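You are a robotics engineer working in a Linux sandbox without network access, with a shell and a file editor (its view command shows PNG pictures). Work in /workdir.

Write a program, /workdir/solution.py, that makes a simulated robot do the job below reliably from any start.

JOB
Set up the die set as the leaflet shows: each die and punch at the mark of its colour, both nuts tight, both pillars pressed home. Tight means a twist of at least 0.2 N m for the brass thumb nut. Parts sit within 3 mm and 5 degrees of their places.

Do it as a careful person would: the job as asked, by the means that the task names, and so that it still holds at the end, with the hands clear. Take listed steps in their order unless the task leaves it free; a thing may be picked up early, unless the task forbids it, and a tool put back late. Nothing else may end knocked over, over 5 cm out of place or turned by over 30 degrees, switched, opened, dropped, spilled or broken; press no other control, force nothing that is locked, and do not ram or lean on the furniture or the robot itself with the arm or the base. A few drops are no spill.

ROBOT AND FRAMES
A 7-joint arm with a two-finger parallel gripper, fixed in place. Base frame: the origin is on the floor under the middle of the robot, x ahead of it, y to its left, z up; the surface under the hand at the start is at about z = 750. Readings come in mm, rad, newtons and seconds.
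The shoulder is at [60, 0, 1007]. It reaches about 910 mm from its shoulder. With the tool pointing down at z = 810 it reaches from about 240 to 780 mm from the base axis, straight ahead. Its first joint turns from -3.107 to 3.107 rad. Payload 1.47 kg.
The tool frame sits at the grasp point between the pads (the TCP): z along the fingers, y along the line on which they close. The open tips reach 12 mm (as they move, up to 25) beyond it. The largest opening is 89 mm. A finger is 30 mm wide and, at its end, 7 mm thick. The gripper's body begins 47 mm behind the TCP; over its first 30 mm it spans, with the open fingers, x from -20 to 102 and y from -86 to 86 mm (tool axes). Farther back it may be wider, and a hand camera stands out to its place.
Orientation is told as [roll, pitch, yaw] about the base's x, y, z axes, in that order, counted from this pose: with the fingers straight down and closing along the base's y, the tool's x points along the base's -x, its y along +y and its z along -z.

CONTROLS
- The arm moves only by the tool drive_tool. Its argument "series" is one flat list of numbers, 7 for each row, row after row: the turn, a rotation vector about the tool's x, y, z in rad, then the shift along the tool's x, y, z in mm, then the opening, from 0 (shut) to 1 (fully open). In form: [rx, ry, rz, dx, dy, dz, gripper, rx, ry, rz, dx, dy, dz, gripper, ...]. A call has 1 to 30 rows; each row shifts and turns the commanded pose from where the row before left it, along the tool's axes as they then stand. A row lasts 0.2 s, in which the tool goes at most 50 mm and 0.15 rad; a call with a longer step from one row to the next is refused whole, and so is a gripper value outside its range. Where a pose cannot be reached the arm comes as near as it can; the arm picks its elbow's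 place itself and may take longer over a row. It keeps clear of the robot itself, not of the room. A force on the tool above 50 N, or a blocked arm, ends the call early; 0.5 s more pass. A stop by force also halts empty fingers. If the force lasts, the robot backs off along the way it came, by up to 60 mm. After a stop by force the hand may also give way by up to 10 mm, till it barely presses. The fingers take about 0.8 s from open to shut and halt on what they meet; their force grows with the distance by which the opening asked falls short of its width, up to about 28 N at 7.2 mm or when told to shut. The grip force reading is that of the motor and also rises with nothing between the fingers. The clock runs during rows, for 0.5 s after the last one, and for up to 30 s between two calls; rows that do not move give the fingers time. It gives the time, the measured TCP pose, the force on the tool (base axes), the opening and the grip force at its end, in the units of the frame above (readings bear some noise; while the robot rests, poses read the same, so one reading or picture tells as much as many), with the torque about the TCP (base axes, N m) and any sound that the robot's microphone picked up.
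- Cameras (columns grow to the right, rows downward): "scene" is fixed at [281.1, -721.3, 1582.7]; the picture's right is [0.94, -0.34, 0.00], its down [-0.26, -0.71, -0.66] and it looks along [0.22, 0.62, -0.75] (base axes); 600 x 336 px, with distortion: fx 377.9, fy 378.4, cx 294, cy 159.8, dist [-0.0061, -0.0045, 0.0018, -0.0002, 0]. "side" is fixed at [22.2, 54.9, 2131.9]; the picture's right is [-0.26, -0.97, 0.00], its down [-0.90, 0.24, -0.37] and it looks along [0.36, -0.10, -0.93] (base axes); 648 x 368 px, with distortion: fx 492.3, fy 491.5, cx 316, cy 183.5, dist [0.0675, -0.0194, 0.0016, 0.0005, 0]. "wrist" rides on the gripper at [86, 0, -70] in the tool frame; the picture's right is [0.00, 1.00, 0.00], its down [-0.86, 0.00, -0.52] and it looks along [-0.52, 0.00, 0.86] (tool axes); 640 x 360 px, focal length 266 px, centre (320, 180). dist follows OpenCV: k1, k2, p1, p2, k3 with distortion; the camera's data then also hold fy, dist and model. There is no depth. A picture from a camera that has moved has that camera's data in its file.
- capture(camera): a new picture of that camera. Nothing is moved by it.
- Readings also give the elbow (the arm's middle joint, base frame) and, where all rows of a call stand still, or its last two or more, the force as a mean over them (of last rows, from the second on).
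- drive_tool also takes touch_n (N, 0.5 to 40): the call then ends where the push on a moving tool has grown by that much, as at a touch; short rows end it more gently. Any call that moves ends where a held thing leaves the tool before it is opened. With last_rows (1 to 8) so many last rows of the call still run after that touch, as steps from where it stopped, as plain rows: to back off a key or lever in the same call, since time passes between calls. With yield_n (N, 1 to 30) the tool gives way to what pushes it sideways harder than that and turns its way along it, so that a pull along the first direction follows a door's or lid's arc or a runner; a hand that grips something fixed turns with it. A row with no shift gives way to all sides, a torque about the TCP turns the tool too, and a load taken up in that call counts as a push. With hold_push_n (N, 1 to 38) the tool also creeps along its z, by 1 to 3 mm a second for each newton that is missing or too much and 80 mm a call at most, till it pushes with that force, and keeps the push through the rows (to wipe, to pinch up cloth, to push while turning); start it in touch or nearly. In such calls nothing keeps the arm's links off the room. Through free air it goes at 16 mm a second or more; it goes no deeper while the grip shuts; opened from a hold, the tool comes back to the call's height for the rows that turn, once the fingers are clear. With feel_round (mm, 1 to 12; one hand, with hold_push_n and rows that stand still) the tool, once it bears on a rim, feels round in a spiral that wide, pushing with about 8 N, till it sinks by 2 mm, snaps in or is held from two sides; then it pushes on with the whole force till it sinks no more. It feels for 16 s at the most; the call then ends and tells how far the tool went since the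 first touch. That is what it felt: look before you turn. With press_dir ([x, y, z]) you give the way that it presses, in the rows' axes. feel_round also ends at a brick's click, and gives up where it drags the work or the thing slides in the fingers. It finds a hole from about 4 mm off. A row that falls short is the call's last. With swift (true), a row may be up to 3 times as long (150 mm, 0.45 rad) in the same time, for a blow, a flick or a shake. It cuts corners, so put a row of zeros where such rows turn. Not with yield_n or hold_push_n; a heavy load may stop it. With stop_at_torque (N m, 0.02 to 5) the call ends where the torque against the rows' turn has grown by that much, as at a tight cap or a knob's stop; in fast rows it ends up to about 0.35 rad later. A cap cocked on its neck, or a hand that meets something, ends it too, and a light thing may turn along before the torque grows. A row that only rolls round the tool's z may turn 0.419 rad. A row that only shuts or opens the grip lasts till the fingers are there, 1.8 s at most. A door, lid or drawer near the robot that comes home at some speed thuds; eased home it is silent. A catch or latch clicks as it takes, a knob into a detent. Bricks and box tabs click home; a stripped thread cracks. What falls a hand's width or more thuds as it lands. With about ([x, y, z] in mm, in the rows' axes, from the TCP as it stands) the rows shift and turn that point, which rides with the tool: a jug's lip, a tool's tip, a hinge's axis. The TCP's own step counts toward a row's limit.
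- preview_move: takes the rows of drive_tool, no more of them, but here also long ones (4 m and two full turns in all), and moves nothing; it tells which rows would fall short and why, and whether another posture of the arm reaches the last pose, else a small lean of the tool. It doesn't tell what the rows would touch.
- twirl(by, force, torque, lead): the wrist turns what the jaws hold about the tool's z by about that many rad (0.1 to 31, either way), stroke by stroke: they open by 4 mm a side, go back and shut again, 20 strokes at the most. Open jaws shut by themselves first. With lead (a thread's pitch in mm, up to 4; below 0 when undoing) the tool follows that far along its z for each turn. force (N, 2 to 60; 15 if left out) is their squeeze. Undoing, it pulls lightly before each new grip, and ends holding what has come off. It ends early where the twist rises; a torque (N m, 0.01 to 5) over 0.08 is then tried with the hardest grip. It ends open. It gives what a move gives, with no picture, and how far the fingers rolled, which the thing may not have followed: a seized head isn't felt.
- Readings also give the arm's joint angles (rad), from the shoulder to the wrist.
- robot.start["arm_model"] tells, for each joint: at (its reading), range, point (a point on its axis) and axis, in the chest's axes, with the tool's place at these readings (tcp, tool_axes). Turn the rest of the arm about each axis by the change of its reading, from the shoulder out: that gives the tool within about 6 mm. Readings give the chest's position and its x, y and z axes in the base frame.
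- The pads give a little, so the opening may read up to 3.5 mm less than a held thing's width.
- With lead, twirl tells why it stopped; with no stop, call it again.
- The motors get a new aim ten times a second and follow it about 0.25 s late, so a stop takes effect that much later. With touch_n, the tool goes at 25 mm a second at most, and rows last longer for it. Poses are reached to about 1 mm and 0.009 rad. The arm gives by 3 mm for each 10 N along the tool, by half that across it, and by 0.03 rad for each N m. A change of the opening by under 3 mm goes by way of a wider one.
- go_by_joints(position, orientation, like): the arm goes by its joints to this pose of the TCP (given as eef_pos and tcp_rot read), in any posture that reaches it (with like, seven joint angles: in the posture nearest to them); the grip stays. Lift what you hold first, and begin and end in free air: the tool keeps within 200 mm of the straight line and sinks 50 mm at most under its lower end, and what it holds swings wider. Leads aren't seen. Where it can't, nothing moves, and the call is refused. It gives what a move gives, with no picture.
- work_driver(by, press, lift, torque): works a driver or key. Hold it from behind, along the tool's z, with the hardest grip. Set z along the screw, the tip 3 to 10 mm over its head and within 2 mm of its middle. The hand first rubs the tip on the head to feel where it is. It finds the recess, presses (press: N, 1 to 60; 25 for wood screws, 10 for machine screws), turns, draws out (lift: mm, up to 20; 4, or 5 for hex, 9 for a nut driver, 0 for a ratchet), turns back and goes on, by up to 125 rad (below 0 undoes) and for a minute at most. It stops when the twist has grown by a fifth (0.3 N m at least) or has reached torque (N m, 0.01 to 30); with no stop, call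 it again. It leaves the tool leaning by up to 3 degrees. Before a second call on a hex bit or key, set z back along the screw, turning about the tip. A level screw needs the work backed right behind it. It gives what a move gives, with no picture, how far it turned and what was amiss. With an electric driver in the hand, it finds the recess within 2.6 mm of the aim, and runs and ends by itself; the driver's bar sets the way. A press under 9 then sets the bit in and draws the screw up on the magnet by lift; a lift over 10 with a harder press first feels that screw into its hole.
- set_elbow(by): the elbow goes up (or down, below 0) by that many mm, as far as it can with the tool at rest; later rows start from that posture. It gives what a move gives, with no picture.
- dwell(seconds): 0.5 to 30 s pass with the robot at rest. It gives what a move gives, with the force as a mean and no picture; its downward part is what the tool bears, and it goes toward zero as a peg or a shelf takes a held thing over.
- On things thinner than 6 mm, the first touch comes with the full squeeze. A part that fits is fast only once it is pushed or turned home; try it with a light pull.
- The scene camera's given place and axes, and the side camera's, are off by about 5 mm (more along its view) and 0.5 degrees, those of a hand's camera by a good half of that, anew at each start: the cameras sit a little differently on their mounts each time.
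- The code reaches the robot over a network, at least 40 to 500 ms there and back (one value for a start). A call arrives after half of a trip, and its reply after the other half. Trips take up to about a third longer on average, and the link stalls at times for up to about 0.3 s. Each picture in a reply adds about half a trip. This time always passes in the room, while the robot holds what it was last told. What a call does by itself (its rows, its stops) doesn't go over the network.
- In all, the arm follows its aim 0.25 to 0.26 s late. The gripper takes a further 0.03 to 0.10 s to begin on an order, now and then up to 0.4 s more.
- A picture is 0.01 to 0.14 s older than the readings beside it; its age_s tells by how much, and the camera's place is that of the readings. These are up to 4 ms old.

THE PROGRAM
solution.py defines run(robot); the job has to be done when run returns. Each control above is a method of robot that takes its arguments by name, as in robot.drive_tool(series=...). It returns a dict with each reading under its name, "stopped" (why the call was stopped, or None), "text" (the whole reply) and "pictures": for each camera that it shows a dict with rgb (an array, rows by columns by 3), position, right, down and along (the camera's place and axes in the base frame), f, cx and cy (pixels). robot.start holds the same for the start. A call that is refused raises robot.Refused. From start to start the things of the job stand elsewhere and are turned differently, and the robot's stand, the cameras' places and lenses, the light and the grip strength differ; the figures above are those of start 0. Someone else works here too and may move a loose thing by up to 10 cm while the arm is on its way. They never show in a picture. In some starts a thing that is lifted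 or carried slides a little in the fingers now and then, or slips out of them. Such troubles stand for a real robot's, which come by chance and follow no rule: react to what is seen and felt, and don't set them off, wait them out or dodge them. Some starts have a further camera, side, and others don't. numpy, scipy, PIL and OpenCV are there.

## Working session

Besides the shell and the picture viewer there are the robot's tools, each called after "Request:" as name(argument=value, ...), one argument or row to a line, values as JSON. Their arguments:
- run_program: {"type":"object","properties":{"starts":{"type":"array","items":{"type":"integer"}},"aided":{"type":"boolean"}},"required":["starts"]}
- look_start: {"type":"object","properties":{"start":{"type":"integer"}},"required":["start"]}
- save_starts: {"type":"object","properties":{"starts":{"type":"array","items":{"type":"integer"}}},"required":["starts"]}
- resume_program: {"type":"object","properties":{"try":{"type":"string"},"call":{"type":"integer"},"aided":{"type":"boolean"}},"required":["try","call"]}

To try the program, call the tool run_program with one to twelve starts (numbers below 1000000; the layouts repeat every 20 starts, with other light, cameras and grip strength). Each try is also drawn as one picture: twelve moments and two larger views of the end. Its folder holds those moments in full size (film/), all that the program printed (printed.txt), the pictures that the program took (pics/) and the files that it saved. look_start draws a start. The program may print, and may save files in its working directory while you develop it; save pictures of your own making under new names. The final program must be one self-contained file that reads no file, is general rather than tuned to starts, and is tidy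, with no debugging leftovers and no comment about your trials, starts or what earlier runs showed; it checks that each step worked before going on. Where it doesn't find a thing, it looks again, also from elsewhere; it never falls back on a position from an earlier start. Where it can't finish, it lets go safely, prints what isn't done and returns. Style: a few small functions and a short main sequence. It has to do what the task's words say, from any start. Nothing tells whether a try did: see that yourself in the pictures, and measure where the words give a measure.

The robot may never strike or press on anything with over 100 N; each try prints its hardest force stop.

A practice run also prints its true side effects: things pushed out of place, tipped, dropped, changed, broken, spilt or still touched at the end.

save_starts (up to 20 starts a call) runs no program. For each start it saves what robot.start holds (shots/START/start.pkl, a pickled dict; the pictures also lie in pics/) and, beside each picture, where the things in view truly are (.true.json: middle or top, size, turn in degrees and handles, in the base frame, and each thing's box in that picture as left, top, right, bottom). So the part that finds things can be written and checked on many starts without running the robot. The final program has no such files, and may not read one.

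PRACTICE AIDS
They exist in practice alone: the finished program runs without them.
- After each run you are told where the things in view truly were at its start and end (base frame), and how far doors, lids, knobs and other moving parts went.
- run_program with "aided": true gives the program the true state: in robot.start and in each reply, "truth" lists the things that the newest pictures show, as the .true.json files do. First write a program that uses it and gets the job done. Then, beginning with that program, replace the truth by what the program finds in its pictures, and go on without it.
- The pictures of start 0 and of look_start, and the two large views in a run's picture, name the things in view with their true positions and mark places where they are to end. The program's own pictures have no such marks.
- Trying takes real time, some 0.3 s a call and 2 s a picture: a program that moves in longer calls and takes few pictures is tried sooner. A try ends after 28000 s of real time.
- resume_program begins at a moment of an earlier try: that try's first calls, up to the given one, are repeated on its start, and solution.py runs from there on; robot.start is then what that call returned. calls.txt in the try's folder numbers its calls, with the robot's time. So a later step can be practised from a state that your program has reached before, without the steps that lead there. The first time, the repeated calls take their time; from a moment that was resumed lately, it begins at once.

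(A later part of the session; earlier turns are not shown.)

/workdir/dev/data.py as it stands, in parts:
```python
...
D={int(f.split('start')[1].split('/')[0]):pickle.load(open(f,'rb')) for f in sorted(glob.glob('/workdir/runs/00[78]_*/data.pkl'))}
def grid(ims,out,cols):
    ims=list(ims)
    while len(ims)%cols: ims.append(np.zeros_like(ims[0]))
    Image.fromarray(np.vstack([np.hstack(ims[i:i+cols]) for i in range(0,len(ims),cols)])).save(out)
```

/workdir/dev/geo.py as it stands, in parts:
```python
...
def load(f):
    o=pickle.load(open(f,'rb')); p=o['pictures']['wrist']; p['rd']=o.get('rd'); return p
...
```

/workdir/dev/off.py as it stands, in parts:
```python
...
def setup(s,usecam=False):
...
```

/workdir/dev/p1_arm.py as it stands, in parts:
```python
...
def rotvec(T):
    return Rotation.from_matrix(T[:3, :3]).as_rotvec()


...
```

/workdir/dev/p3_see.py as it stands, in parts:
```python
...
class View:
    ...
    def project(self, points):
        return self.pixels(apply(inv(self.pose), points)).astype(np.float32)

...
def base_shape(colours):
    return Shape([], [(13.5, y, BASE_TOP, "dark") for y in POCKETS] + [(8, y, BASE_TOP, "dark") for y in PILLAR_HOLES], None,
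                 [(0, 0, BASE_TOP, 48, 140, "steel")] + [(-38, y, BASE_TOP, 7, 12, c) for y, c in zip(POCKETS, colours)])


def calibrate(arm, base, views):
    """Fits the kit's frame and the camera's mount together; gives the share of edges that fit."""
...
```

```bash
cd /workdir && cat dev/p2_kit.py dev/p3_see.py
```

```text
# ---------------------------------------------------------------- shapes

HUES = {"red": 2, "orange": 21, "yellow": 43, "green": 127, "blue": 217}
COLOURS = ["red", "yellow", "green", "blue"]
BOARD, BASE_TOP, GUIDE_TOP, STRIKER_FOOT = 12, 36, 66, 106
POCKETS, STUDS, PILLAR_HOLES = (54, 18, -18, -54), (88, -88), (122, -122)
RACK_HOLES = [(35, y) for y in (200, 255, 310, 365)]
STAND_HOLES = [(35, -245), (35, -315)]

# What is built onto the kit's board, as boxes: x from, x to, y from, y to, top.
FIXTURES = ([(-194, 94, -397, 397, BOARD), (-48, 48, -140, 140, BASE_TOP),
             (18, 52, 184, 381, 36), (18, 52, -332, -228, 28)]
            + [(-57, 57, y - 18, y + 18, 21) for y in (-131, 131)]
            + [(-61, -49, y - 6, y + 6, 21) for _, y in RACK_HOLES]
            + [(-4, 4, y - 4, y + 4, 81) for y in STUDS]
            + [(-160, -116, y - 5, y + 5, 20) for y in (-350, -214, -78, 78)])


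class Shape:
    """A rigid thing: drums round its z axis, maybe a slab, and samples of its edges.

    An edge's look says what lies inside it: the thing's "colour", "dark", or "steel" (any shade).
    """

    def __init__(self, drums=(), circles=(), slab=None, rectangles=(), lying_tilt=0.0, reversible=False):
        self.drums, self.slab, self.lying_tilt, self.reversible = drums, slab, lying_tilt, reversible
        samples = []

        def ring(radius, centre, face, mode, look, count=24):
            for out in map(heading, (np.arange(count) + 0.5) * 2 * np.pi / count):
                samples.append((centre + radius * out, out, face * Z, mode, look))
        for radius, low, high, look in drums:
            ring(radius - 0.25, (low + 0.25) * Z, -1, "rim", look)
            ring(radius - 0.25, (high - 0.25) * Z, 1, "rim", look)
            for z in np.arange(low + 2, high - 1, 3):
                ring(radius, z * Z, 0, "side", look, 36)
        for radius, y, z, look in circles:
            ring(radius, y * Y + z * Z, 1 if z else -1, "flat", look, 16)
        for x, y, z, half_x, half_y, look in rectangles:
            for out, reach, half in ((X, half_x, half_y), (-X, half_x, half_y), (Y, half_y, half_x), (-Y, half_y, half_x)):
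                for along in np.linspace(2 - half, half - 2, int(half / 4) + 4):
                    samples.append(((x, y, z) + reach * out + along * np.cross(Z, out), out, Z, "flat", look))
        self.points, self.outs, self.faces, modes, self.looks = map(np.array, zip(*samples))
        self.rim, self.side = modes == "rim", modes == "side"
        self.tangents = np.where(self.side[:, None], Z, np.cross(Z, self.outs))
        self.height = self.points[:, 2].max().round()
        self.radius, self.neck = drums[-1][:2] if drums else (0, 0)
        self.head = (self.neck + self.height) / 2


SHAPES = {
    "die": Shape([(12, 0, 20, "steel"), (12.5, 20, 30, "colour")]),
    "punch": Shape([(6, 6, 37, "steel"), (12, 37, 53, "colour")], lying_tilt=0.19),
    "sleeve": Shape([(11, 0, 24, "colour")], [(6.8, 0, z, "dark") for z in (0, 24)], reversible=True),
    "spacer": Shape([(10, 0, 18, "dark")], [(4.9, 0, z, "dark") for z in (0, 18)], reversible=True),
    "nut": Shape([(9, 0, 4, "colour"), (13, 4, 14, "colour")], [(4.1, 0, z, "dark") for z in (0, 14)]),
    "pillar": Shape([(10, 16, 19, "steel"), (7, 19, 108, "steel")]),
    "guide plate": Shape([], [(5.3, y, 12, "dark") for y in STUDS] + [(7, y, 12, "dark") for y in POCKETS],
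                         (24, 106, 16), [(0, 0, 12, 24, 106, "steel")]),
    "striker plate": Shape([(12.5, 12, 42, "steel")], [(8.5, y, 12, "dark") for y in PILLAR_HOLES],
                           (22, 140, 12), [(0, 0, 12, 22, 140, "steel")]),
}


@dataclass(eq=False)
class Part:
    kind: str
    colour: str = "dark"
    pose: np.ndarray = None
    seated: bool = False

    @property
    def shape(self):
        return SHAPES[self.kind]

    @property
    def head(self):
        """The middle of the piece by which the part is found and gripped."""
        return self.pose[:3, 3] + self.shape.head * self.pose[:3, 2]

    def __str__(self):
        return f"{self.colour} {self.kind}" if self.kind in ("die", "punch") else self.kind


def box(xs, ys, zs):
    return np.array(list(product(xs, ys, zs)), float)


def tip_reach(gap):
    return np.interp(gap, [31, 45, 67, 89], [25.1, 23.6, 19.7, 12.4])


class Relief:
    """How high things stand, on a grid of 1 mm."""
    ORIGIN = np.array([520, 700])

    def __init__(self, parts=()):
        self.top = np.zeros((900, 1400), np.float32)
        for x0, x1, y0, y1, top in FIXTURES:
            self.add(box((x0, x1), (y0, y1), [top]))
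        for part in parts:
            shape = part.shape
            circle = np.array([heading(a) for a in np.arange(16) * np.pi / 8])
            for radius, low, high, _ in shape.drums:
                self.add(apply(part.pose, np.vstack([radius * circle + z * Z for z in (low, high)])))
            if shape.slab:
                half_x, half_y, thick = shape.slab
                cuts = np.linspace(-half_y, half_y, 9)
                for ys in zip(cuts, cuts[1:]):
                    self.add(apply(part.pose, box((-half_x, half_x), ys, (0, thick))))

    def add(self, points):
        outline = cv2.convexHull(np.round(points[:, 1::-1] + self.ORIGIN[::-1]).astype(np.int32))
        layer = cv2.fillConvexPoly(np.zeros_like(self.top), outline, float(points[:, 2].max()))
        np.maximum(self.top, layer, out=self.top)

    def cells(self, points):
        index = np.clip(np.round(points[..., :2] + self.ORIGIN), 0, np.array(self.top.shape) - 1).astype(int)
        return index[..., 0], index[..., 1]

    def under(self, points):
        return self.top[self.cells(points)]


GROUND = Relief()


# ---------------------------------------------------------------- seeing

CAMERA = shift(86.2, 0, -69.6) @ turn(-0.5434 * Y) @ turn(np.pi / 2 * Z)


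class View:
    """A picture of the hand camera, with one layer for each look."""

    def __init__(self, arm, picture):
        self.arm, self.rgb = arm, np.asarray(picture["rgb"], np.float32)
        self.focal, self.centre = picture["f"], np.array([picture["cx"], picture["cy"]]) - 0.5
        self.given = np.eye(4)
        self.given[:3, :3] = Rotation.from_matrix(np.transpose([picture[k] for k in ("right", "down", "along")])).as_matrix()
        self.given[:3, 3] = arm.measured[:3, 3] - self.given[:3, :3] @ inv(CAMERA)[:3, 3]
        self.clear = self.beside_fingers(arm.gap)
        self.layers = self.split(self.rgb)

    def beside_fingers(self, gap):
        clear = np.zeros(self.rgb.shape[:2], np.float32)
        clear[2:-2, 2:-2] = 1
        for side, (near, far, thick) in product((1, -1), ((-0.7, 19, 9), (18, 41, 14), (39, 55, 21), (52, 66, 45))):
            corners = box((-15.7, 15.7), side * (gap / 2 + np.array([-0.7, thick])), tip_reach(gap) - np.array([near, far]))
            pixels = self.pixels(apply(inv(CAMERA @ self.arm.mount), corners))
            cv2.fillConvexPoly(clear, cv2.convexHull(pixels.round().astype(np.int32)), 0)
        return clear

    @staticmethod
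    def split(rgb):
        grey = rgb.mean(2)
        plain = (np.ptp(rgb, axis=2) < 0.3 * grey) & (grey > 40) & (grey < 135)
        if plain.sum() > 5000:
            rgb = rgb / np.median(rgb[plain] / grey[plain, None], 0)
        hue = cv2.cvtColor(cv2.GaussianBlur(rgb, (0, 0), 0.6), cv2.COLOR_RGB2HSV)[..., 0]
        chroma = np.maximum(np.ptp(rgb, axis=2) - 0.17 * rgb.min(2) - 4, 0)
        layers = {"dark": -np.log(cv2.GaussianBlur(grey, (0, 0), 0.5) + 25), "light": rgb.max(2)}
        for name, middle in HUES.items():
            width = 12 if middle < 90 else 35
            layers[name] = chroma * np.clip((width - abs((hue - middle + 180) % 360 - 180)) / 3, 0, 1)
        return layers

    @property
    def pose(self):
        return inv(self.arm.kit) @ self.given @ self.arm.mount

    def pixels(self, local):
        return local[..., :2] / np.maximum(local[..., 2:], 1) * self.focal + self.centre

    def project(self, points):
        return self.pixels(apply(inv(self.pose), points)).astype(np.float32)

    def mask(self, colour):
        return np.clip(self.layers[colour] / (0.25 * self.layers["light"] + 8), 0, 1)


def sample(layer, pixels):
    return cv2.remap(layer, pixels, None, cv2.INTER_LINEAR)


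def outline(shape, T, view):
    """The edge samples that the view can see: their places, the ways across them, their looks."""
    eye = apply(inv(T), view.pose[:3, 3])[0]
    sight = unit(eye - shape.points)
    wall, face = (shape.outs * sight).sum(1), (shape.faces * sight).sum(1)
    shown = np.flatnonzero(np.where(shape.side, abs(wall) < 0.087 * norm(sight[:, :2], axis=1),
                                    np.where(shape.rim, (wall > 0) != (face > 0), face > 0.35)))
    points, sight = shape.points[shown], sight[shown]
    across = unit(np.cross(sight, shape.tangents[shown]))
    across *= np.sign((across * (shape.outs + shape.faces * shape.rim[:, None])[shown]).sum(1))[:, None]
    rays = points[:, None] + sight[:, None] * np.array([2, 4, 7, 11, 16, 22, 29, 38])[:, None]
    world = apply(T, rays)
    hidden = world[..., 2] < GROUND.under(world) - 3
    for radius, low, high, _ in shape.drums:
        hidden |= (norm(rays[..., :2], axis=2) < radius - 0.6) & (abs(rays[..., 2] - (low + high) / 2) < (high - low) / 2 - 0.6)
    points, across = apply(T, points), across @ T[:3, :3].T
    ends = view.project(points[:, None] + across[:, None] * np.array([-1.5, 1.5])[:, None])
    keep = ~hidden.any(1) & (sample(view.clear, ends).min(1) > 0.99) if len(points) else []
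    return points[keep], across[keep], shape.looks[shown][keep]


def find_edges(shape, colour, T, view, span):
    """For each visible sample: how far across it the picture's edge lies, and how plain that is (0 to 1)."""
    points, across, looks = outline(shape, T, view)
    offsets, plain = np.zeros((2, len(points)))
    steps = np.linspace(-span, span, 31)
    pixel = norm(points - view.pose[:3, 3], axis=1)[:, None] / view.focal
    for look in set(looks):
        which = np.flatnonzero(looks == look)
        inner, outer = (view.project(points[which, None] + across[which, None] * (steps + side * pixel[which])[..., None])
                        for side in (-1.2, 1.2))
        name = {"colour": colour, "steel": "dark"}.get(look, look)
        inside = sample(view.layers[name], inner)
        drop = (inside - sample(view.layers[name], outer)) * sample(view.clear, inner) * sample(view.clear, outer)
        drop = abs(drop) if look == "steel" else np.maximum(drop, 0)
        best = np.argmax(drop * np.exp(-(steps / span) ** 2), 1)
        rows = np.arange(len(which))
        peak = drop[rows, best]
        near = np.maximum(drop - 0.7 * peak[:, None], 1e-9) * (abs(steps - steps[best, None]) < 2 * pixel[which])
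        offsets[which] = near @ steps / near.sum(1)
        plain[which] = np.minimum(peak / (0.16 if name == "dark" else 0.3 * inside[rows, best] + 8), 1)
    return points, across, offsets, plain


FREE, LEVEL = np.array([20, 20, 20, 1, 1, 1.0]), np.array([20, 20, 1e-4, 1e-6, 1e-6, 1])


def solve(rows, offsets, weights, play, span):
    """The small motion that explains the offsets, given how far each of its numbers may go."""
    motion = np.zeros(len(play))
    for scale in (1, 0.5, 0.25):
        weighted = rows.T * weights / (1 + ((offsets - rows @ motion) / (scale * span)) ** 2) ** 2
        motion = np.linalg.solve(weighted @ rows + np.diag(span / play) ** 2, weighted @ offsets)
    return motion


def fit(shape, colour, T, views, play=FREE, spans=(7, 5, 4, 3, 2, 2)):
    """Moves pose T till the shape's edges lie on the pictures'; gives it with the share that do."""
    for span in spans:
        points, across, offsets, plain = map(np.concatenate, zip(*(find_edges(shape, colour, T, v, span) for v in views)))
        if len(points) < 12:
            return T, 0.0
        middle = points.mean(0)
        rows = np.hstack([across, np.cross(points - middle, across)])
        motion = solve(rows, offsets, plain, play, span)
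        T = shift(*middle + motion[:3]) @ turn(motion[3:]) @ shift(*-middle) @ T
    return T, float(np.mean(plain * np.exp(-(offsets - rows @ motion) ** 2)))


def find_marks(view):
    """The kit's pose in the present frame, and the marks' colours in the order of POCKETS."""
    grid = np.stack(np.meshgrid(np.arange(-300, 300), np.arange(-450, 450), [0], indexing="ij"), -1)[:, :, 0]
    grid = grid + view.pose[:3, 3] * (1, 1, 0) + BASE_TOP * Z
    spots = []
    for colour in COLOURS:
        flat = sample(view.mask(colour), view.project(grid)) > 0.5
        _, _, stats, middles = cv2.connectedComponentsWithStats(flat.astype(np.uint8))
        spots.append([grid[0, 0, :2] + m[::-1] for s, m in zip(stats, middles) if 180 < s[4] < 560])
    for row in map(np.array, product(*spots)):
        order = np.argsort(-row[:, 1])
        along = unit(row[order[0]] - row[order[3]])
        if abs(row[order] - row.mean(0) - np.outer(POCKETS, along)).max() < 3:
            kit = shift(*row.mean(0), 0) @ turn(Z * np.arctan2(-along[0], along[1])) @ shift(38, 0, 0)
            return kit, [COLOURS[i] for i in order]
    return None, None


def base_shape(colours):
    return Shape([], [(13.5, y, BASE_TOP, "dark") for y in POCKETS] + [(8, y, BASE_TOP, "dark") for y in PILLAR_HOLES], None,
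                 [(0, 0, BASE_TOP, 48, 140, "steel")] + [(-38, y, BASE_TOP, 7, 12, c) for y, c in zip(POCKETS, colours)])


def calibrate(arm, base, views):
    """Fits the kit's frame and the camera's mount together; gives the share of edges that fit."""
    play = np.array([20, 20, 20, 1e-6, 1e-6, 1, 8, 8, 8, 0.03, 0.03, 0.03])
    for span in (7, 5, 3, 2, 1.5, 1.5):
        found = [find_edges(base, None, np.eye(4), view, span) for view in views]
        rows = []
        for view, (points, across, _, _) in zip(views, found):
            R, eye = view.pose[:3, :3], view.pose[:3, 3]
            rows.append(np.hstack([across, np.cross(points, across), -across @ R, -np.cross(points - eye, across) @ R]))
        rows, (_, _, offsets, plain) = np.vstack(rows), map(np.concatenate, zip(*found))
        motion = solve(rows, offsets, plain, play, span)
        arm.kit = arm.kit @ shift(*motion[:3]) @ turn(motion[3:6])
        arm.mount = arm.mount @ shift(*motion[6:9]) @ turn(motion[9:])
    return float(np.mean(plain * np.exp(-(offsets - rows @ motion) ** 2)))
```

```bash
cd /workdir && cat dev/off.py dev/data.py dev/collect.py tmp/t1.py
```

```text
import glob,time
exec(''.join(open(f).read() for f in sorted(glob.glob('/workdir/dev/p[0-9]*.py'))))
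from data import *
class Fake(Arm):
    def __init__(s): s.kit=shift(0,0,750); s.mount=np.eye(4)
def setup(s,usecam=False):
    d=D[s]; a=Fake(); V=[]
    for tag,p,rd in d['V']:
        a.read(rd); v=View(a,p); v.tag=tag; V.append(v)
        if usecam: v.given[:3,3]=p['position']
    kit,cols=find_marks(V[0]); a.kit=a.kit@kit; k0=a.kit[:3,3]-d['kit'][:3,3]
    sc=calibrate(a,base_shape(cols),[v for v in V if v.tag in('first','cal')])
    return a,V,(k0,cols,sc)
import pickle,glob,numpy as np,cv2
from PIL import Image
np.set_printoptions(precision=2,suppress=True,linewidth=170)
D={int(f.split('start')[1].split('/')[0]):pickle.load(open(f,'rb')) for f in sorted(glob.glob('/workdir/runs/00[78]_*/data.pkl'))}
def grid(ims,out,cols):
    ims=list(ims)
    while len(ims)%cols: ims.append(np.zeros_like(ims[0]))
    Image.fromarray(np.vstack([np.hstack(ims[i:i+cols]) for i in range(0,len(ims),cols)])).save(out)
"""Sets up the die set: dies, spacers, guide plate, nuts, pillars, sleeves, punches, striker.

Lengths are in mm. Poses are 4 x 4 matrices in the kit's frame, whose origin lies on the
table under the middle of the die base, with y along the row of pockets and z up.
"""
from dataclasses import dataclass
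from itertools import product

import cv2
import numpy as np
from numpy.linalg import inv, norm
from scipy import ndimage
from scipy.optimize import least_squares
from scipy.spatial.transform import Rotation

X, Y, Z = np.eye(3)


class Trouble(Exception):
    """A step did not work out; it may be tried again."""


# ---------------------------------------------------------------- geometry

def unit(v):
    return v / np.maximum(norm(v, axis=-1, keepdims=True), 1e-9)


def shift(*v):
    T = np.eye(4)
    T[:3, 3] = v
    return T


def turn(rotvec):
    T = np.eye(4)
    T[:3, :3] = cv2.Rodrigues(np.asarray(rotvec, float))[0]
    return T


def rotvec(T):
    return Rotation.from_matrix(T[:3, :3]).as_rotvec()


def apply(T, points):
    return points @ np.swapaxes(T[..., :3, :3], -1, -2) + T[..., None, :3, 3]


def heading(angle):
    return np.array([np.cos(angle), np.sin(angle), 0.0])


def swing(a, b):
    """The shortest turn that takes direction a to direction b."""
    axis = np.cross(a, b)
    return turn((unit(axis) if norm(axis) > 1e-9 else X) * np.arctan2(norm(axis), a @ b))


def hand_down(yaw):
    return turn(Z * yaw) @ turn(Y * np.pi)


def glide(A, B, step, twist=0.12):
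    """Poses from A to B. The yaw goes by way of 180 degrees, the middle of the wrist's range."""
    def numbers(T):
        lean = swing(-Z, T[:3, 2])
        y = (lean.T @ T)[:3, 1]
        ahead = np.arctan2(T[1, 3], T[0, 3])
        return np.r_[T[:3, 3], rotvec(lean), (np.arctan2(-y[0], y[1]) - ahead) % (2 * np.pi) + ahead]
    a, b = numbers(A), numbers(B)
    count = int(max(norm((b - a)[:3]) / step, (norm((b - a)[3:6]) + abs(b - a)[6]) / twist)) + 1
    return [shift(*v[:3]) @ turn(v[3:6]) @ hand_down(v[6]) for v in np.linspace(a, b, count + 1)[1:]]


# ---------------------------------------------------------------- the arm

FULL_GAP = 88.8


class Arm:
    """Moves the tool to poses given in the kit's frame, and keeps the newest readings."""

    def __init__(self, robot):
        self.robot = robot
        self.kit = np.eye(4)
        self.read(robot.start)
        self.aim, self.opening = self.measured, self.gap

    def read(self, reply):
        roll, pitch, yaw = reply["tcp_rot"]
        self.measured = shift(*reply["eef_pos"]) @ turn(Z * yaw) @ turn(Y * pitch) @ turn(X * roll) @ hand_down(0)
        self.gap, self.force = reply["finger_gap"], np.array(reply["ft_force"])
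        self.reply = reply
        return reply

    @property
    def pose(self):
        return inv(self.kit) @ self.measured

    def home(self):
        self.read(self.robot.go_by_joints(position=[480, 0, 1050], orientation=[0, 0, np.pi],
                                          like=[0, 0, 0, 1.6, 0, 1.6, 0]))
        self.aim = shift(480, 0, 1050) @ hand_down(np.pi)

    def move(self, *goals, step=40, rest=1, **options):
        """Goes through the goals; False if the call was stopped on the way."""
        path = [self.aim]
        for goal in goals:
            path += glide(path[-1], self.kit @ goal, step)
        path += path[-1:] * rest
        for first in range(0, len(path) - 1, 30):
            leg = path[first:first + 31]
            steps = [inv(A) @ B for A, B in zip(leg, leg[1:])]
            rows = [[*rotvec(S), *S[:3, 3], min(1, self.opening / FULL_GAP)] for S in steps]
            if self.read(self.robot.drive_tool(series=np.ravel(rows).tolist(), **options))["stopped"]:
                self.aim = self.measured
                return False
            self.aim = leg[-1]
            if norm((self.aim - self.measured)[:3, 3]) > 4:
                self.aim = self.measured
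                raise Trouble("the arm fell short")
        return True

    def grip(self, opening):
        self.opening = opening
        self.move(rest=2)
import pickle
CAM=shift(86.2,0,-69.6)@turn(-Y*np.arctan2(.517,.856))@turn(Z*np.pi/2)
def run(robot):
    a=Arm(robot); truth=robot.start['truth']
    gy=[t for t in truth if t['name']=='guide plate'][0]['centre'][1]
    a.kit=shift(662,gy+282,750); a.home(); a.opening=10
    V=[]
    def view(tag,p,yaw,lean,d,out=0):
        p=np.array(p,float); r=unit((p+a.kit[:3,3]-[60,0,0])*[1,1,0])
        R=turn(np.cross(-Z,r)*out)@hand_down(np.radians(yaw))@turn(Y*lean)
        C=R@CAM; eye=p-d*unit(C[:3,:3]@[0,-.19,1])
        try: a.move(shift(*(eye-C[:3,3]))@R)
        except Trouble: print('short',tag,p); return
        V.append((tag,robot.capture(camera='wrist')['pictures']['wrist'],{k:v for k,v in a.reply.items() if k!='truth'}))
    view('first',[-40,-a.kit[1,3],0],180,.35,370)
    view('cal',[-38,0,36],180,0,190)
    view('cal',[-38,0,36],70,0,190)
    view('cal',[-38,0,36],180,.5,190)
    view('cal',[-38,0,36],290,0,190)
    for x,y in ((30,-320),(40,-110),(40,110),(40,330),(-170,330),(-170,110),(-170,-110),(-170,-320)):
        view('survey',[x,y,0],180,0,290,.5 if x>0 else .35)
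    for t in truth:
        if t['tilt'] or t['name']=='spacer ring':
            p=np.array(t['centre'])-a.kit[:3,3]; az=np.degrees(np.arctan2(t['centre'][1],t['centre'][0]-60))
            rr=np.hypot(t['centre'][1],t['centre'][0]-60)
            out=np.clip((rr-600)/400,0,.6)
            for s in (-60,60): view('close',p,180+az+s,0,250 if 'striker' in t['name'] or p[1]<-150 else 215,out)
    for s in (-60,60): view('close',[-25,-370,20],145+s,0,250,.35)
    pickle.dump(dict(V=V,truth=truth,kit=a.kit),open('data.pkl','wb'))
import sys; sys.path.insert(0,'dev')
from off import *
for s in D:
  for uc in (0,1):
    t=time.time(); a,V,(k0,cols,sc)=setup(s,uc)
    print(s,uc,k0,cols[0],round(sc,2),a.kit[:3,3]-D[s]['kit'][:3,3],round(rotvec(a.kit)[2]*1000,1),a.mount[:3,3],rotvec(a.mount)*1000,sum(v.tag=='cal' for v in V),round(time.time()-t,1))
```

```bash
cd /workdir && cat > tmp/t1.py <<'E'
import sys; sys.path.insert(0,'dev')
from off import *
for s in D:
    t=time.time(); a,V,(k0,cols,sc)=setup(s,0)
    def pr(): print(s,round(sc,2),a.kit[:3,3]-D[s]['kit'][:3,3],round(rotvec(a.kit)[2]*1000,1),a.mount[:3,3],rotvec(a.mount)*1000,round(time.time()-t,1))
    pr()
    for i in range(2):
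        sc=calibrate(a,base_shape(cols),[v for v in V if v.tag in('first','cal','survey')]); pr()
E
python tmp/t1.py; python - <<'E'
import sys; sys.path.insert(0,'/workdir/dev')
from data import *
for t in D[2]['truth']: print(t)
p=D[2]['V'][1][1]; print({k:v for k,v in p.items() if k!='rgb'}); print(D[2]['V'][1][2])
E
```

```text
7 0.7 [-0.42  0.14 -0.53] 12.7 [ 0.91 -0.79 -2.62] [  5.55   8.2  -10.76] 2.3
7 0.72 [-0.38 -0.22  0.41] 0.1 [ 1.59 -0.71 -3.96] [ 2.89  2.94 -0.8 ] 2.4
7 0.72 [-0.38 -0.22  0.41] 0.1 [ 1.59 -0.71 -3.96] [ 2.89  2.94 -0.8 ] 2.5
13 0.76 [-0.08  0.15 -0.61] 11.3 [-0.89 -2.53 -0.5 ] [-2.22  3.49 -7.6 ] 1.9
13 0.78 [-0.09 -0.17 -0.04] 0.7 [-0.78 -2.04 -1.13] [-0.91  1.37  1.46] 2.0
13 0.78 [-0.09 -0.17 -0.04] 0.7 [-0.78 -2.04 -1.13] [-0.91  1.37  1.46] 2.1
14 0.79 [-0.14 -0.21 -0.33] 0.3 [ 2.72 -3.59 -0.17] [ 0.92 -2.55 -0.24] 1.8
14 0.79 [-0.14 -0.24  0.07] -0.5 [ 2.84 -3.48 -0.73] [ 0.5  -3.26  0.18] 1.9
14 0.79 [-0.14 -0.24  0.07] -0.5 [ 2.84 -3.48 -0.73] [ 0.5  -3.27  0.18] 2.0
17 0.76 [-0.18 -0.24 -0.96] -2.4 [ 0.19 -1.2   7.08] [ 6.64 -1.72  0.84] 1.9
17 0.77 [-0.2  -0.13 -0.01] -0.3 [ 0.18 -0.48  6.25] [ 7.93 -1.16 -1.61] 2.0
17 0.77 [-0.2  -0.13 -0.01] -0.3 [ 0.18 -0.48  6.25] [ 7.93 -1.16 -1.61] 2.1
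18 0.76 [-0.24  0.11 -0.37] 9.0 [ 0.34 -0.73  1.07] [ 9.09  9.21 -9.94] 1.9
18 0.79 [-0.26 -0.12  0.12] -0.1 [ 0.82 -0.76  0.45] [ 7.83  5.51 -2.3 ] 2.0
18 0.79 [-0.26 -0.12  0.12] -0.1 [ 0.82 -0.76  0.45] [ 7.83  5.51 -2.3 ] 2.2
19 0.74 [-0.38 -0.06 -0.45] -3.5 [-1.21  0.43 -2.6 ] [-1.76  0.57  7.02] 1.9
19 0.75 [-0.38  0.05  0.5 ] -0.4 [-0.98  1.   -3.56] [-1.39  0.18  4.11] 2.0
19 0.75 [-0.38  0.05  0.5 ] -0.4 [-0.98  1.   -3.56] [-1.39  0.18  4.11] 2.1
2 0.74 [-0.14  0.1  -1.3 ] 6.7 [3.27 0.62 3.22] [ 4.48  7.18 -9.55] 1.5
2 0.75 [-0.15 -0.08  0.  ] 0.0 [3.57 1.2  2.  ] [ 4.07  4.69 -4.7 ] 1.7
2 0.75 [-0.15 -0.08  0.01] 0.0 [3.57 1.2  1.99] [ 4.07  4.69 -4.7 ] 1.8
3 0.78 [ 0.09 -0.11 -0.96] 3.4 [ 0.32 -3.79 -0.18] [-3.38 -0.42 -8.81] 1.8
3 0.79 [ 0.09 -0.15 -0.56] 0.9 [ 0.53 -3.32 -0.51] [-1.84 -1.53 -7.16] 1.9
3 0.79 [ 0.09 -0.15 -0.56] 0.9 [ 0.53 -3.32 -0.51] [-1.84 -1.53 -7.16] 2.0
5 0.74 [-0.31  0.02 -0.68] -0.6 [-4.41 -2.65  0.59] [ 0.19  5.88 -0.7 ] 1.5
5 0.75 [-0.31  0.05 -0.29] 0.6 [-4.21 -2.59 -0.11] [-0.6   5.02 -2.28] 1.6
5 0.75 [-0.31  0.05 -0.29] 0.6 [-4.21 -2.59 -0.11] [-0.6   5.02 -2.28] 1.7
6 0.73 [-0.27 -0.31 -1.38] 0.4 [-2.07 -3.22  3.64] [-6.36  2.17  6.34] 2.1
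6 0.74 [-0.26 -0.24 -0.19] 0.7 [-1.76 -2.52  2.34] [-5.71  0.83  5.07] 2.2
6 0.74 [-0.26 -0.24 -0.19] 0.7 [-1.76 -2.52  2.34] [-5.71  0.83  5.07] 2.3
8 0.77 [-0.39  0.21  0.39] 2.7 [-0.91 -0.27  1.49] [ 3.97 -3.41 -7.17] 1.4
8 0.78 [-0.81  0.56  2.94] 0.9 [-0.98  0.5  -1.14] [ 3.45 -4.78 -5.79] 1.5
8 0.78 [-0.81  0.56  2.94] 0.9 [-0.98  0.5  -1.14] [ 3.45 -4.78 -5.79] 1.5
{'name': 'red die', 'centre': [475.0, 277.0, 777.0], 'size': [25.0, 25.0, 30.0], 'yaw': 166.0, 'tilt': 0, 'foot_top_z': [762.0, 792.0]}
{'name': 'stripper sleeve', 'centre': [675.0, 425.0, 762.0], 'size': [22.0, 22.0, 24.0], 'yaw': -78.0, 'tilt': 0, 'foot_top_z': [750.0, 774.0]}
{'name': 'red punch', 'centre': [697.0, 260.0, 788.0], 'size': [24.0, 24.0, 53.0], 'yaw': -90.0, 'tilt': 0, 'foot_top_z': [762.0, 815.0]}
{'name': 'yellow die', 'centre': [442.0, 150.0, 765.0], 'size': [25.0, 25.0, 30.0], 'yaw': -163.0, 'tilt': 0, 'foot_top_z': [750.0, 780.0]}
{'name': 'stripper sleeve', 'centre': [743.0, 213.0, 774.0], 'size': [22.0, 22.0, 24.0], 'yaw': -44.0, 'tilt': 0, 'foot_top_z': [762.0, 786.0]}
{'name': 'yellow punch', 'centre': [578.0, 419.0, 776.0], 'size': [24.0, 24.0, 53.0], 'yaw': 93.0, 'tilt': 0, 'foot_top_z': [750.0, 803.0]}
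{'name': 'green die', 'centre': [481.0, 378.0, 777.0], 'size': [25.0, 25.0, 30.0], 'yaw': -146.0, 'tilt': 0, 'foot_top_z': [762.0, 792.0]}
{'name': 'stripper sleeve', 'centre': [473.0, 316.0, 774.0], 'size': [22.0, 22.0, 24.0], 'yaw': -94.0, 'tilt': 0, 'foot_top_z': [762.0, 786.0]}
{'name': 'green punch', 'centre': [697.0, 205.0, 788.0], 'size': [24.0, 24.0, 53.0], 'yaw': -90.0, 'tilt': 0, 'foot_top_z': [762.0, 815.0]}
{'name': 'blue die', 'centre': [527.0, 260.0, 777.0], 'size': [25.0, 25.0, 30.0], 'yaw': -90.0, 'tilt': 0, 'foot_top_z': [762.0, 792.0]}
{'name': 'stripper sleeve', 'centre': [781.0, 411.0, 762.0], 'size': [22.0, 22.0, 24.0], 'yaw': -123.0, 'tilt': 0, 'foot_top_z': [750.0, 774.0]}
{'name': 'blue punch', 'centre': [697.0, 315.0, 788.0], 'size': [24.0, 24.0, 53.0], 'yaw': -90.0, 'tilt': 0, 'foot_top_z': [762.0, 815.0]}
{'name': 'guide plate', 'centre': [524.0, -277.0, 778.0], 'size': [212.0, 48.0, 16.0], 'yaw': -90.0, 'tilt': 0, 'foot_top_z': [770.0, 786.0]}
{'name': 'spacer ring', 'centre': [767.0, -225.0, 759.0], 'size': [20.0, 20.0, 18.0], 'yaw': 37.0, 'tilt': 0, 'foot_top_z': [750.0, 768.0]}
{'name': 'spacer ring', 'centre': [446.0, -167.0, 759.0], 'size': [20.0, 20.0, 18.0], 'yaw': 8.0, 'tilt': 0, 'foot_top_z': [750.0, 768.0]}
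{'name': 'striker plate', 'centre': [524.0, 5.0, 791.0], 'size': [280.0, 44.0, 42.0], 'yaw': -90.0, 'tilt': 0, 'foot_top_z': [770.0, 812.0]}
{'position': array([690.3,   7.3, 962.9]), 'right': array([-0., -1.,  0.]), 'down': array([-0.86,  0.  ,  0.52]), 'along': array([-0.52, -0.  , -0.86]), 'f': 265.5, 'cx': 320.0, 'cy': 180.0, 'age_s': 0.041}
{'stopped': None, 'text': "t: 7.4\neef_pos: [604.4, 5.7, 893.1]\ntcp_rot: [0.005, -0.001, -3.142]\nft_force: [0.0, 0.0, -0.5]\nft_torque: [0.0, 0.0, 0.0]\nfinger_gap: 9.2\ngripper_force: 0.0\njoint angles: [0.028, 0.319, -0.016, 1.848, 0.0, 0.974, 0.012]\nelbow: [198.0, 2.6, 1271.0]\njoints allow a turn about the tool's z of: [3.142, -3.142]\nchest position: [0.2, -0.0, 1007.0]\nchest axes: [[1.0, 0.0, 0.0], [0.0, 1.0, 0.0], [0.0, 0.0, 1.0]]", 't': 7.4, 'eef_pos': [604.4, 5.7, 893.1], 'tcp_rot': [0.005, -0.001, -3.142], 'ft_force': [0.0, 0.0, -0.5], 'ft_torque': [0.0, 0.0, 0.0], 'finger_gap': 9.2, 'gripper_force': 0.0, 'joint angles': [0.028, 0.319, -0.016, 1.848, 0.0, 0.974, 0.012], 'elbow': [198.0, 2.6, 1271.0], "joints allow a turn about the tool's z of": [3.142, -3.142], 'chest position': [0.2, -0.0, 1007.0], 'chest axes': [[1.0, 0.0, 0.0], [0.0, 1.0, 0.0], [0.0, 0.0, 1.0]], 'pictures': {}}
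```

```bash
cd /workdir && python - <<'E'
import sys; sys.path.insert(0,'/workdir/dev')
from data import *
V=D[2]['V']
print([v[0] for v in D[8]['V']])
grid([v[1]['rgb'] for v in V if v[0] in('first','cal','survey')][:12],'tmp/a.png',3)
E
sed -i "s/('first','cal')/('first','cal','survey')/" dev/off.py
```

```text
['first', 'cal', 'cal', 'survey', 'survey', 'survey', 'survey', 'survey', 'close', 'close', 'close', 'close', 'close', 'close', 'close', 'close', 'close', 'close']
```

View /workdir/tmp/a.png

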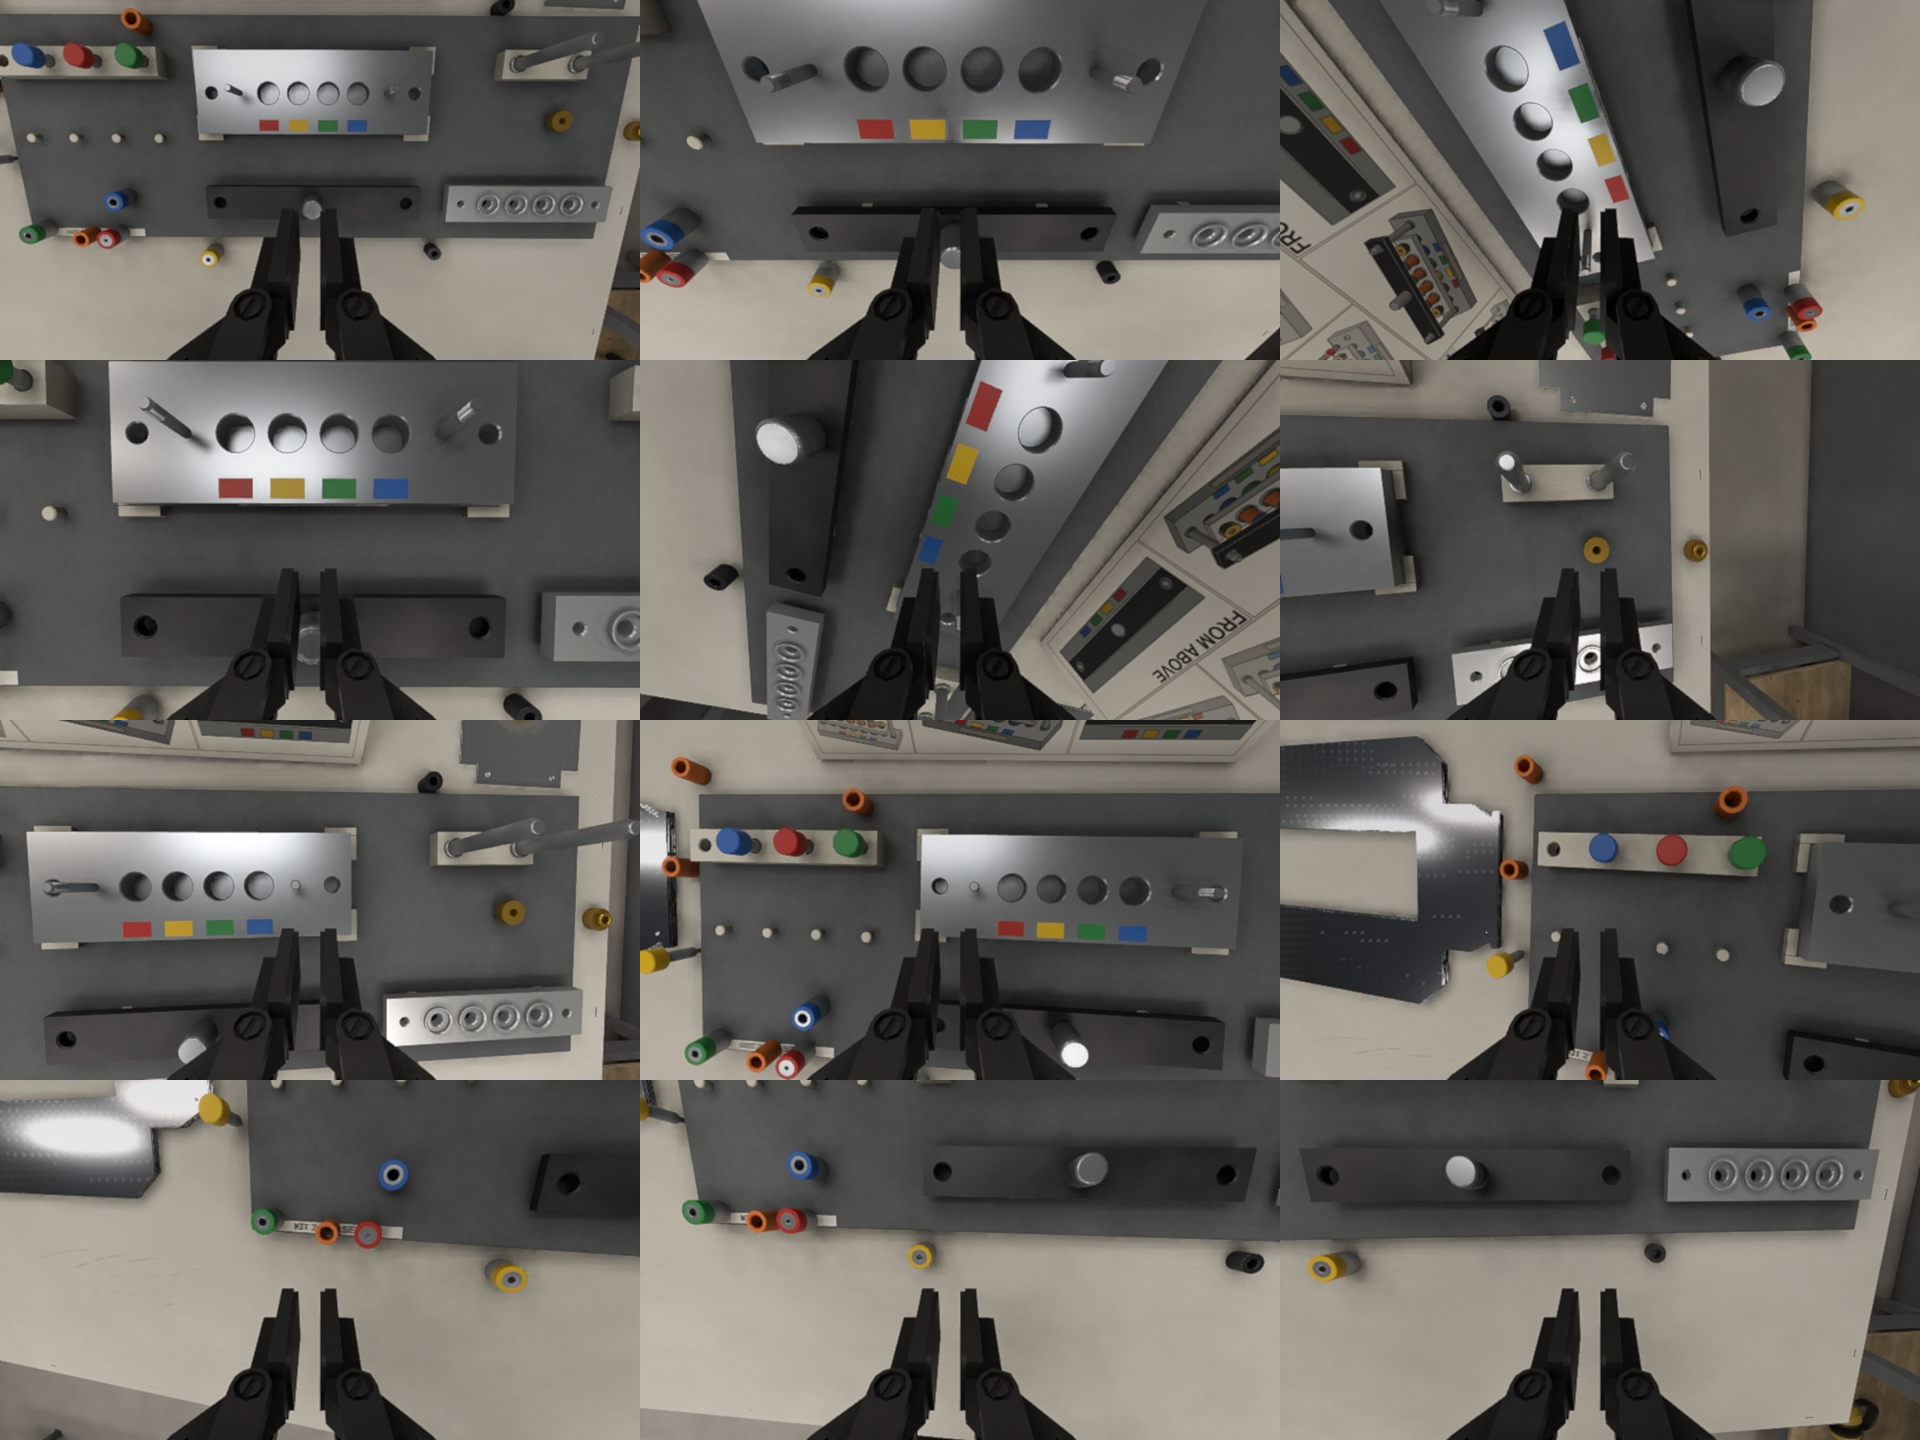

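```bash
cd /workdir && cat > tmp/t2.py <<'E'
import sys; sys.path.insert(0,'dev')
from off import *
ims=[]
for s in D:
    a,V,_=setup(s)
    for v in V[-2:]:
        g=np.stack(np.meshgrid(np.arange(110,-150,-.65),np.arange(-250,-450,-.65),[12],indexing='ij'),-1)[:,:,0]
        im=cv2.remap(v.rgb,v.project(g),None,cv2.INTER_CUBIC).clip(0,255).astype(np.uint8).copy()
        cv2.putText(im,str(s),(5,25),0,.9,(255,0,0),2); ims.append(im)
grid(ims,'tmp/a.png',6)
E
python tmp/t2.py
```

```text
(no output)
```

View /workdir/tmp/a.png

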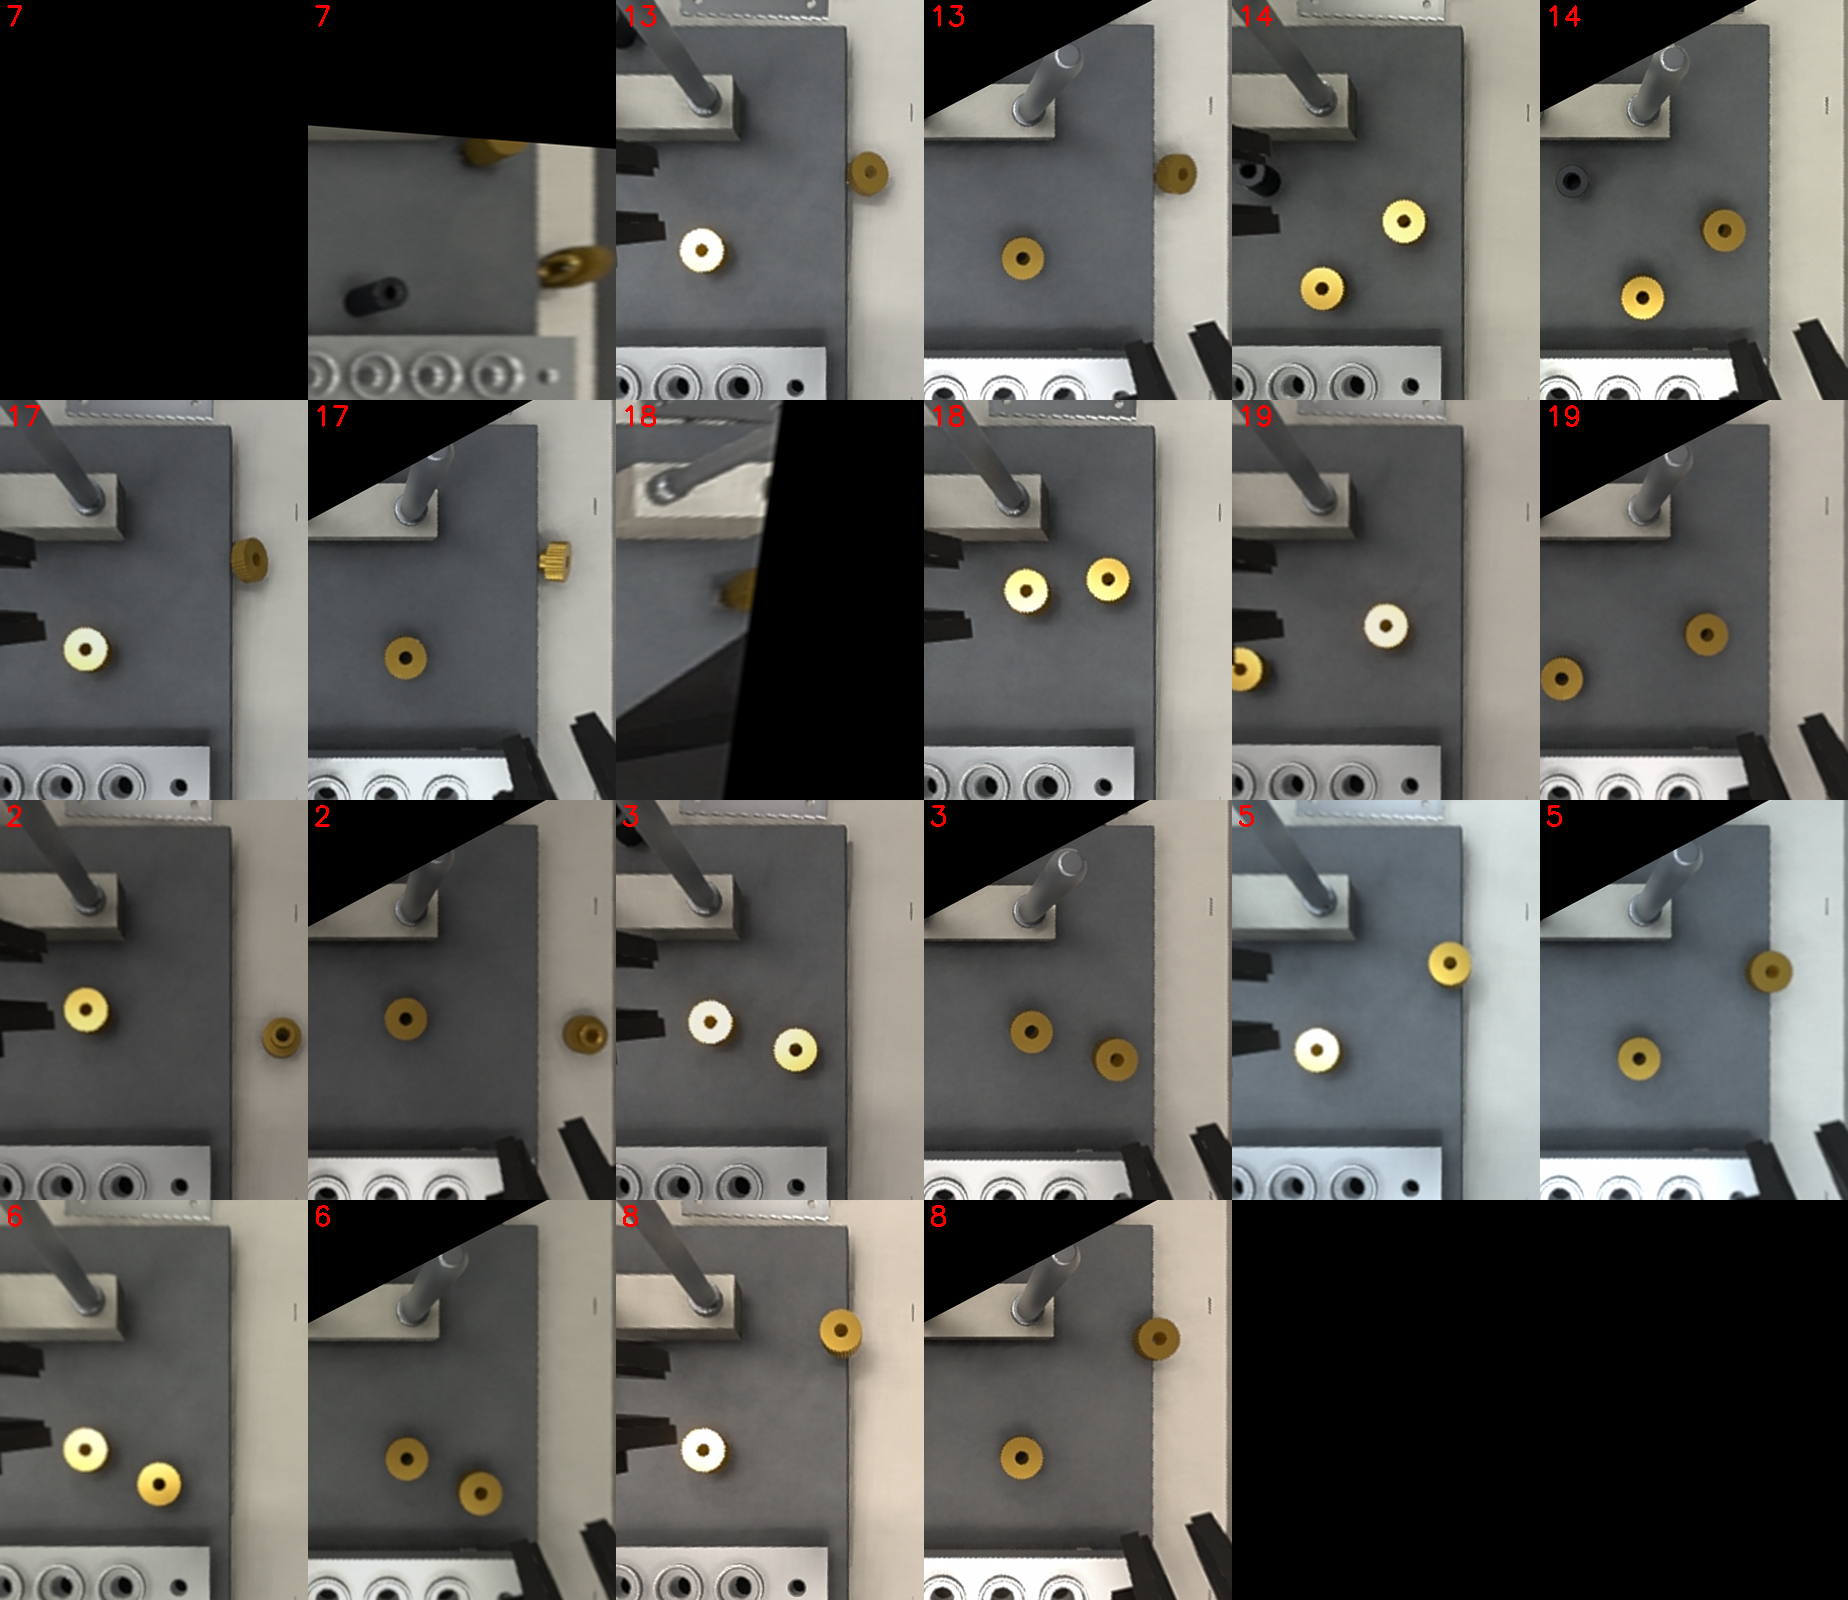

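```bash
cd /workdir
python - <<'E'
import pickle,numpy as np,cv2,sys
sys.path.insert(0,'dev')
from data import grid
ims=[]
for s in range(20):
    d=pickle.load(open(f'shots/{s}/start.pkl','rb'))
    im=d['pictures']['scene']['rgb']; im=cv2.resize(im,(480,270)).copy(); cv2.putText(im,str(s),(5,25),0,.9,(255,0,0),2); ims.append(im)
grid(ims,'tmp/a.png',4)
m=d['arm_model']; print(m.keys() if isinstance(m,dict) else m)
print(str(m)[:1500])
E
```

```text
dict_keys(['at', 'range', 'point', 'axis', 'slides', 'tcp', 'tool_axes'])
{'at': [1.52507, -0.69429, -1.01631, 2.11464, -0.57927, 1.46102, -2.43735], 'range': [[-3.05433, 3.05433], [-2.02458, 2.05949], [-3.05433, 3.05433], [-0.05236, 3.15905], [-3.05433, 3.05433], [-1.65806, 3.10669], [-3.05433, 3.05433]], 'point': [[60.0, 0.0, 0.0], [60.0, 0.0, 0.0], [51.4, -187.3, 225.2], [97.0, -168.1, 242.9], [389.4, 24.5, 269.9], [389.4, 24.5, 269.9], [447.3, 73.7, 172.9]], 'axis': [[0.0, 0.0, 1.0], [-0.999, 0.0457, 0.0], [-0.0292, -0.6392, 0.7685], [-0.4961, 0.6767, 0.544], [0.7577, 0.6434, -0.1094], [-0.6473, 0.7623, -0.0001], [0.0001, 0.0, -1.0]], 'slides': [False, False, False, False, False, False, False], 'tcp': [447.3, 73.7, 23.1], 'tool_axes': [[-1.0, 0.0003, -0.0001], [0.0003, 1.0, 0.0], [0.0001, 0.0, -1.0]]}
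```

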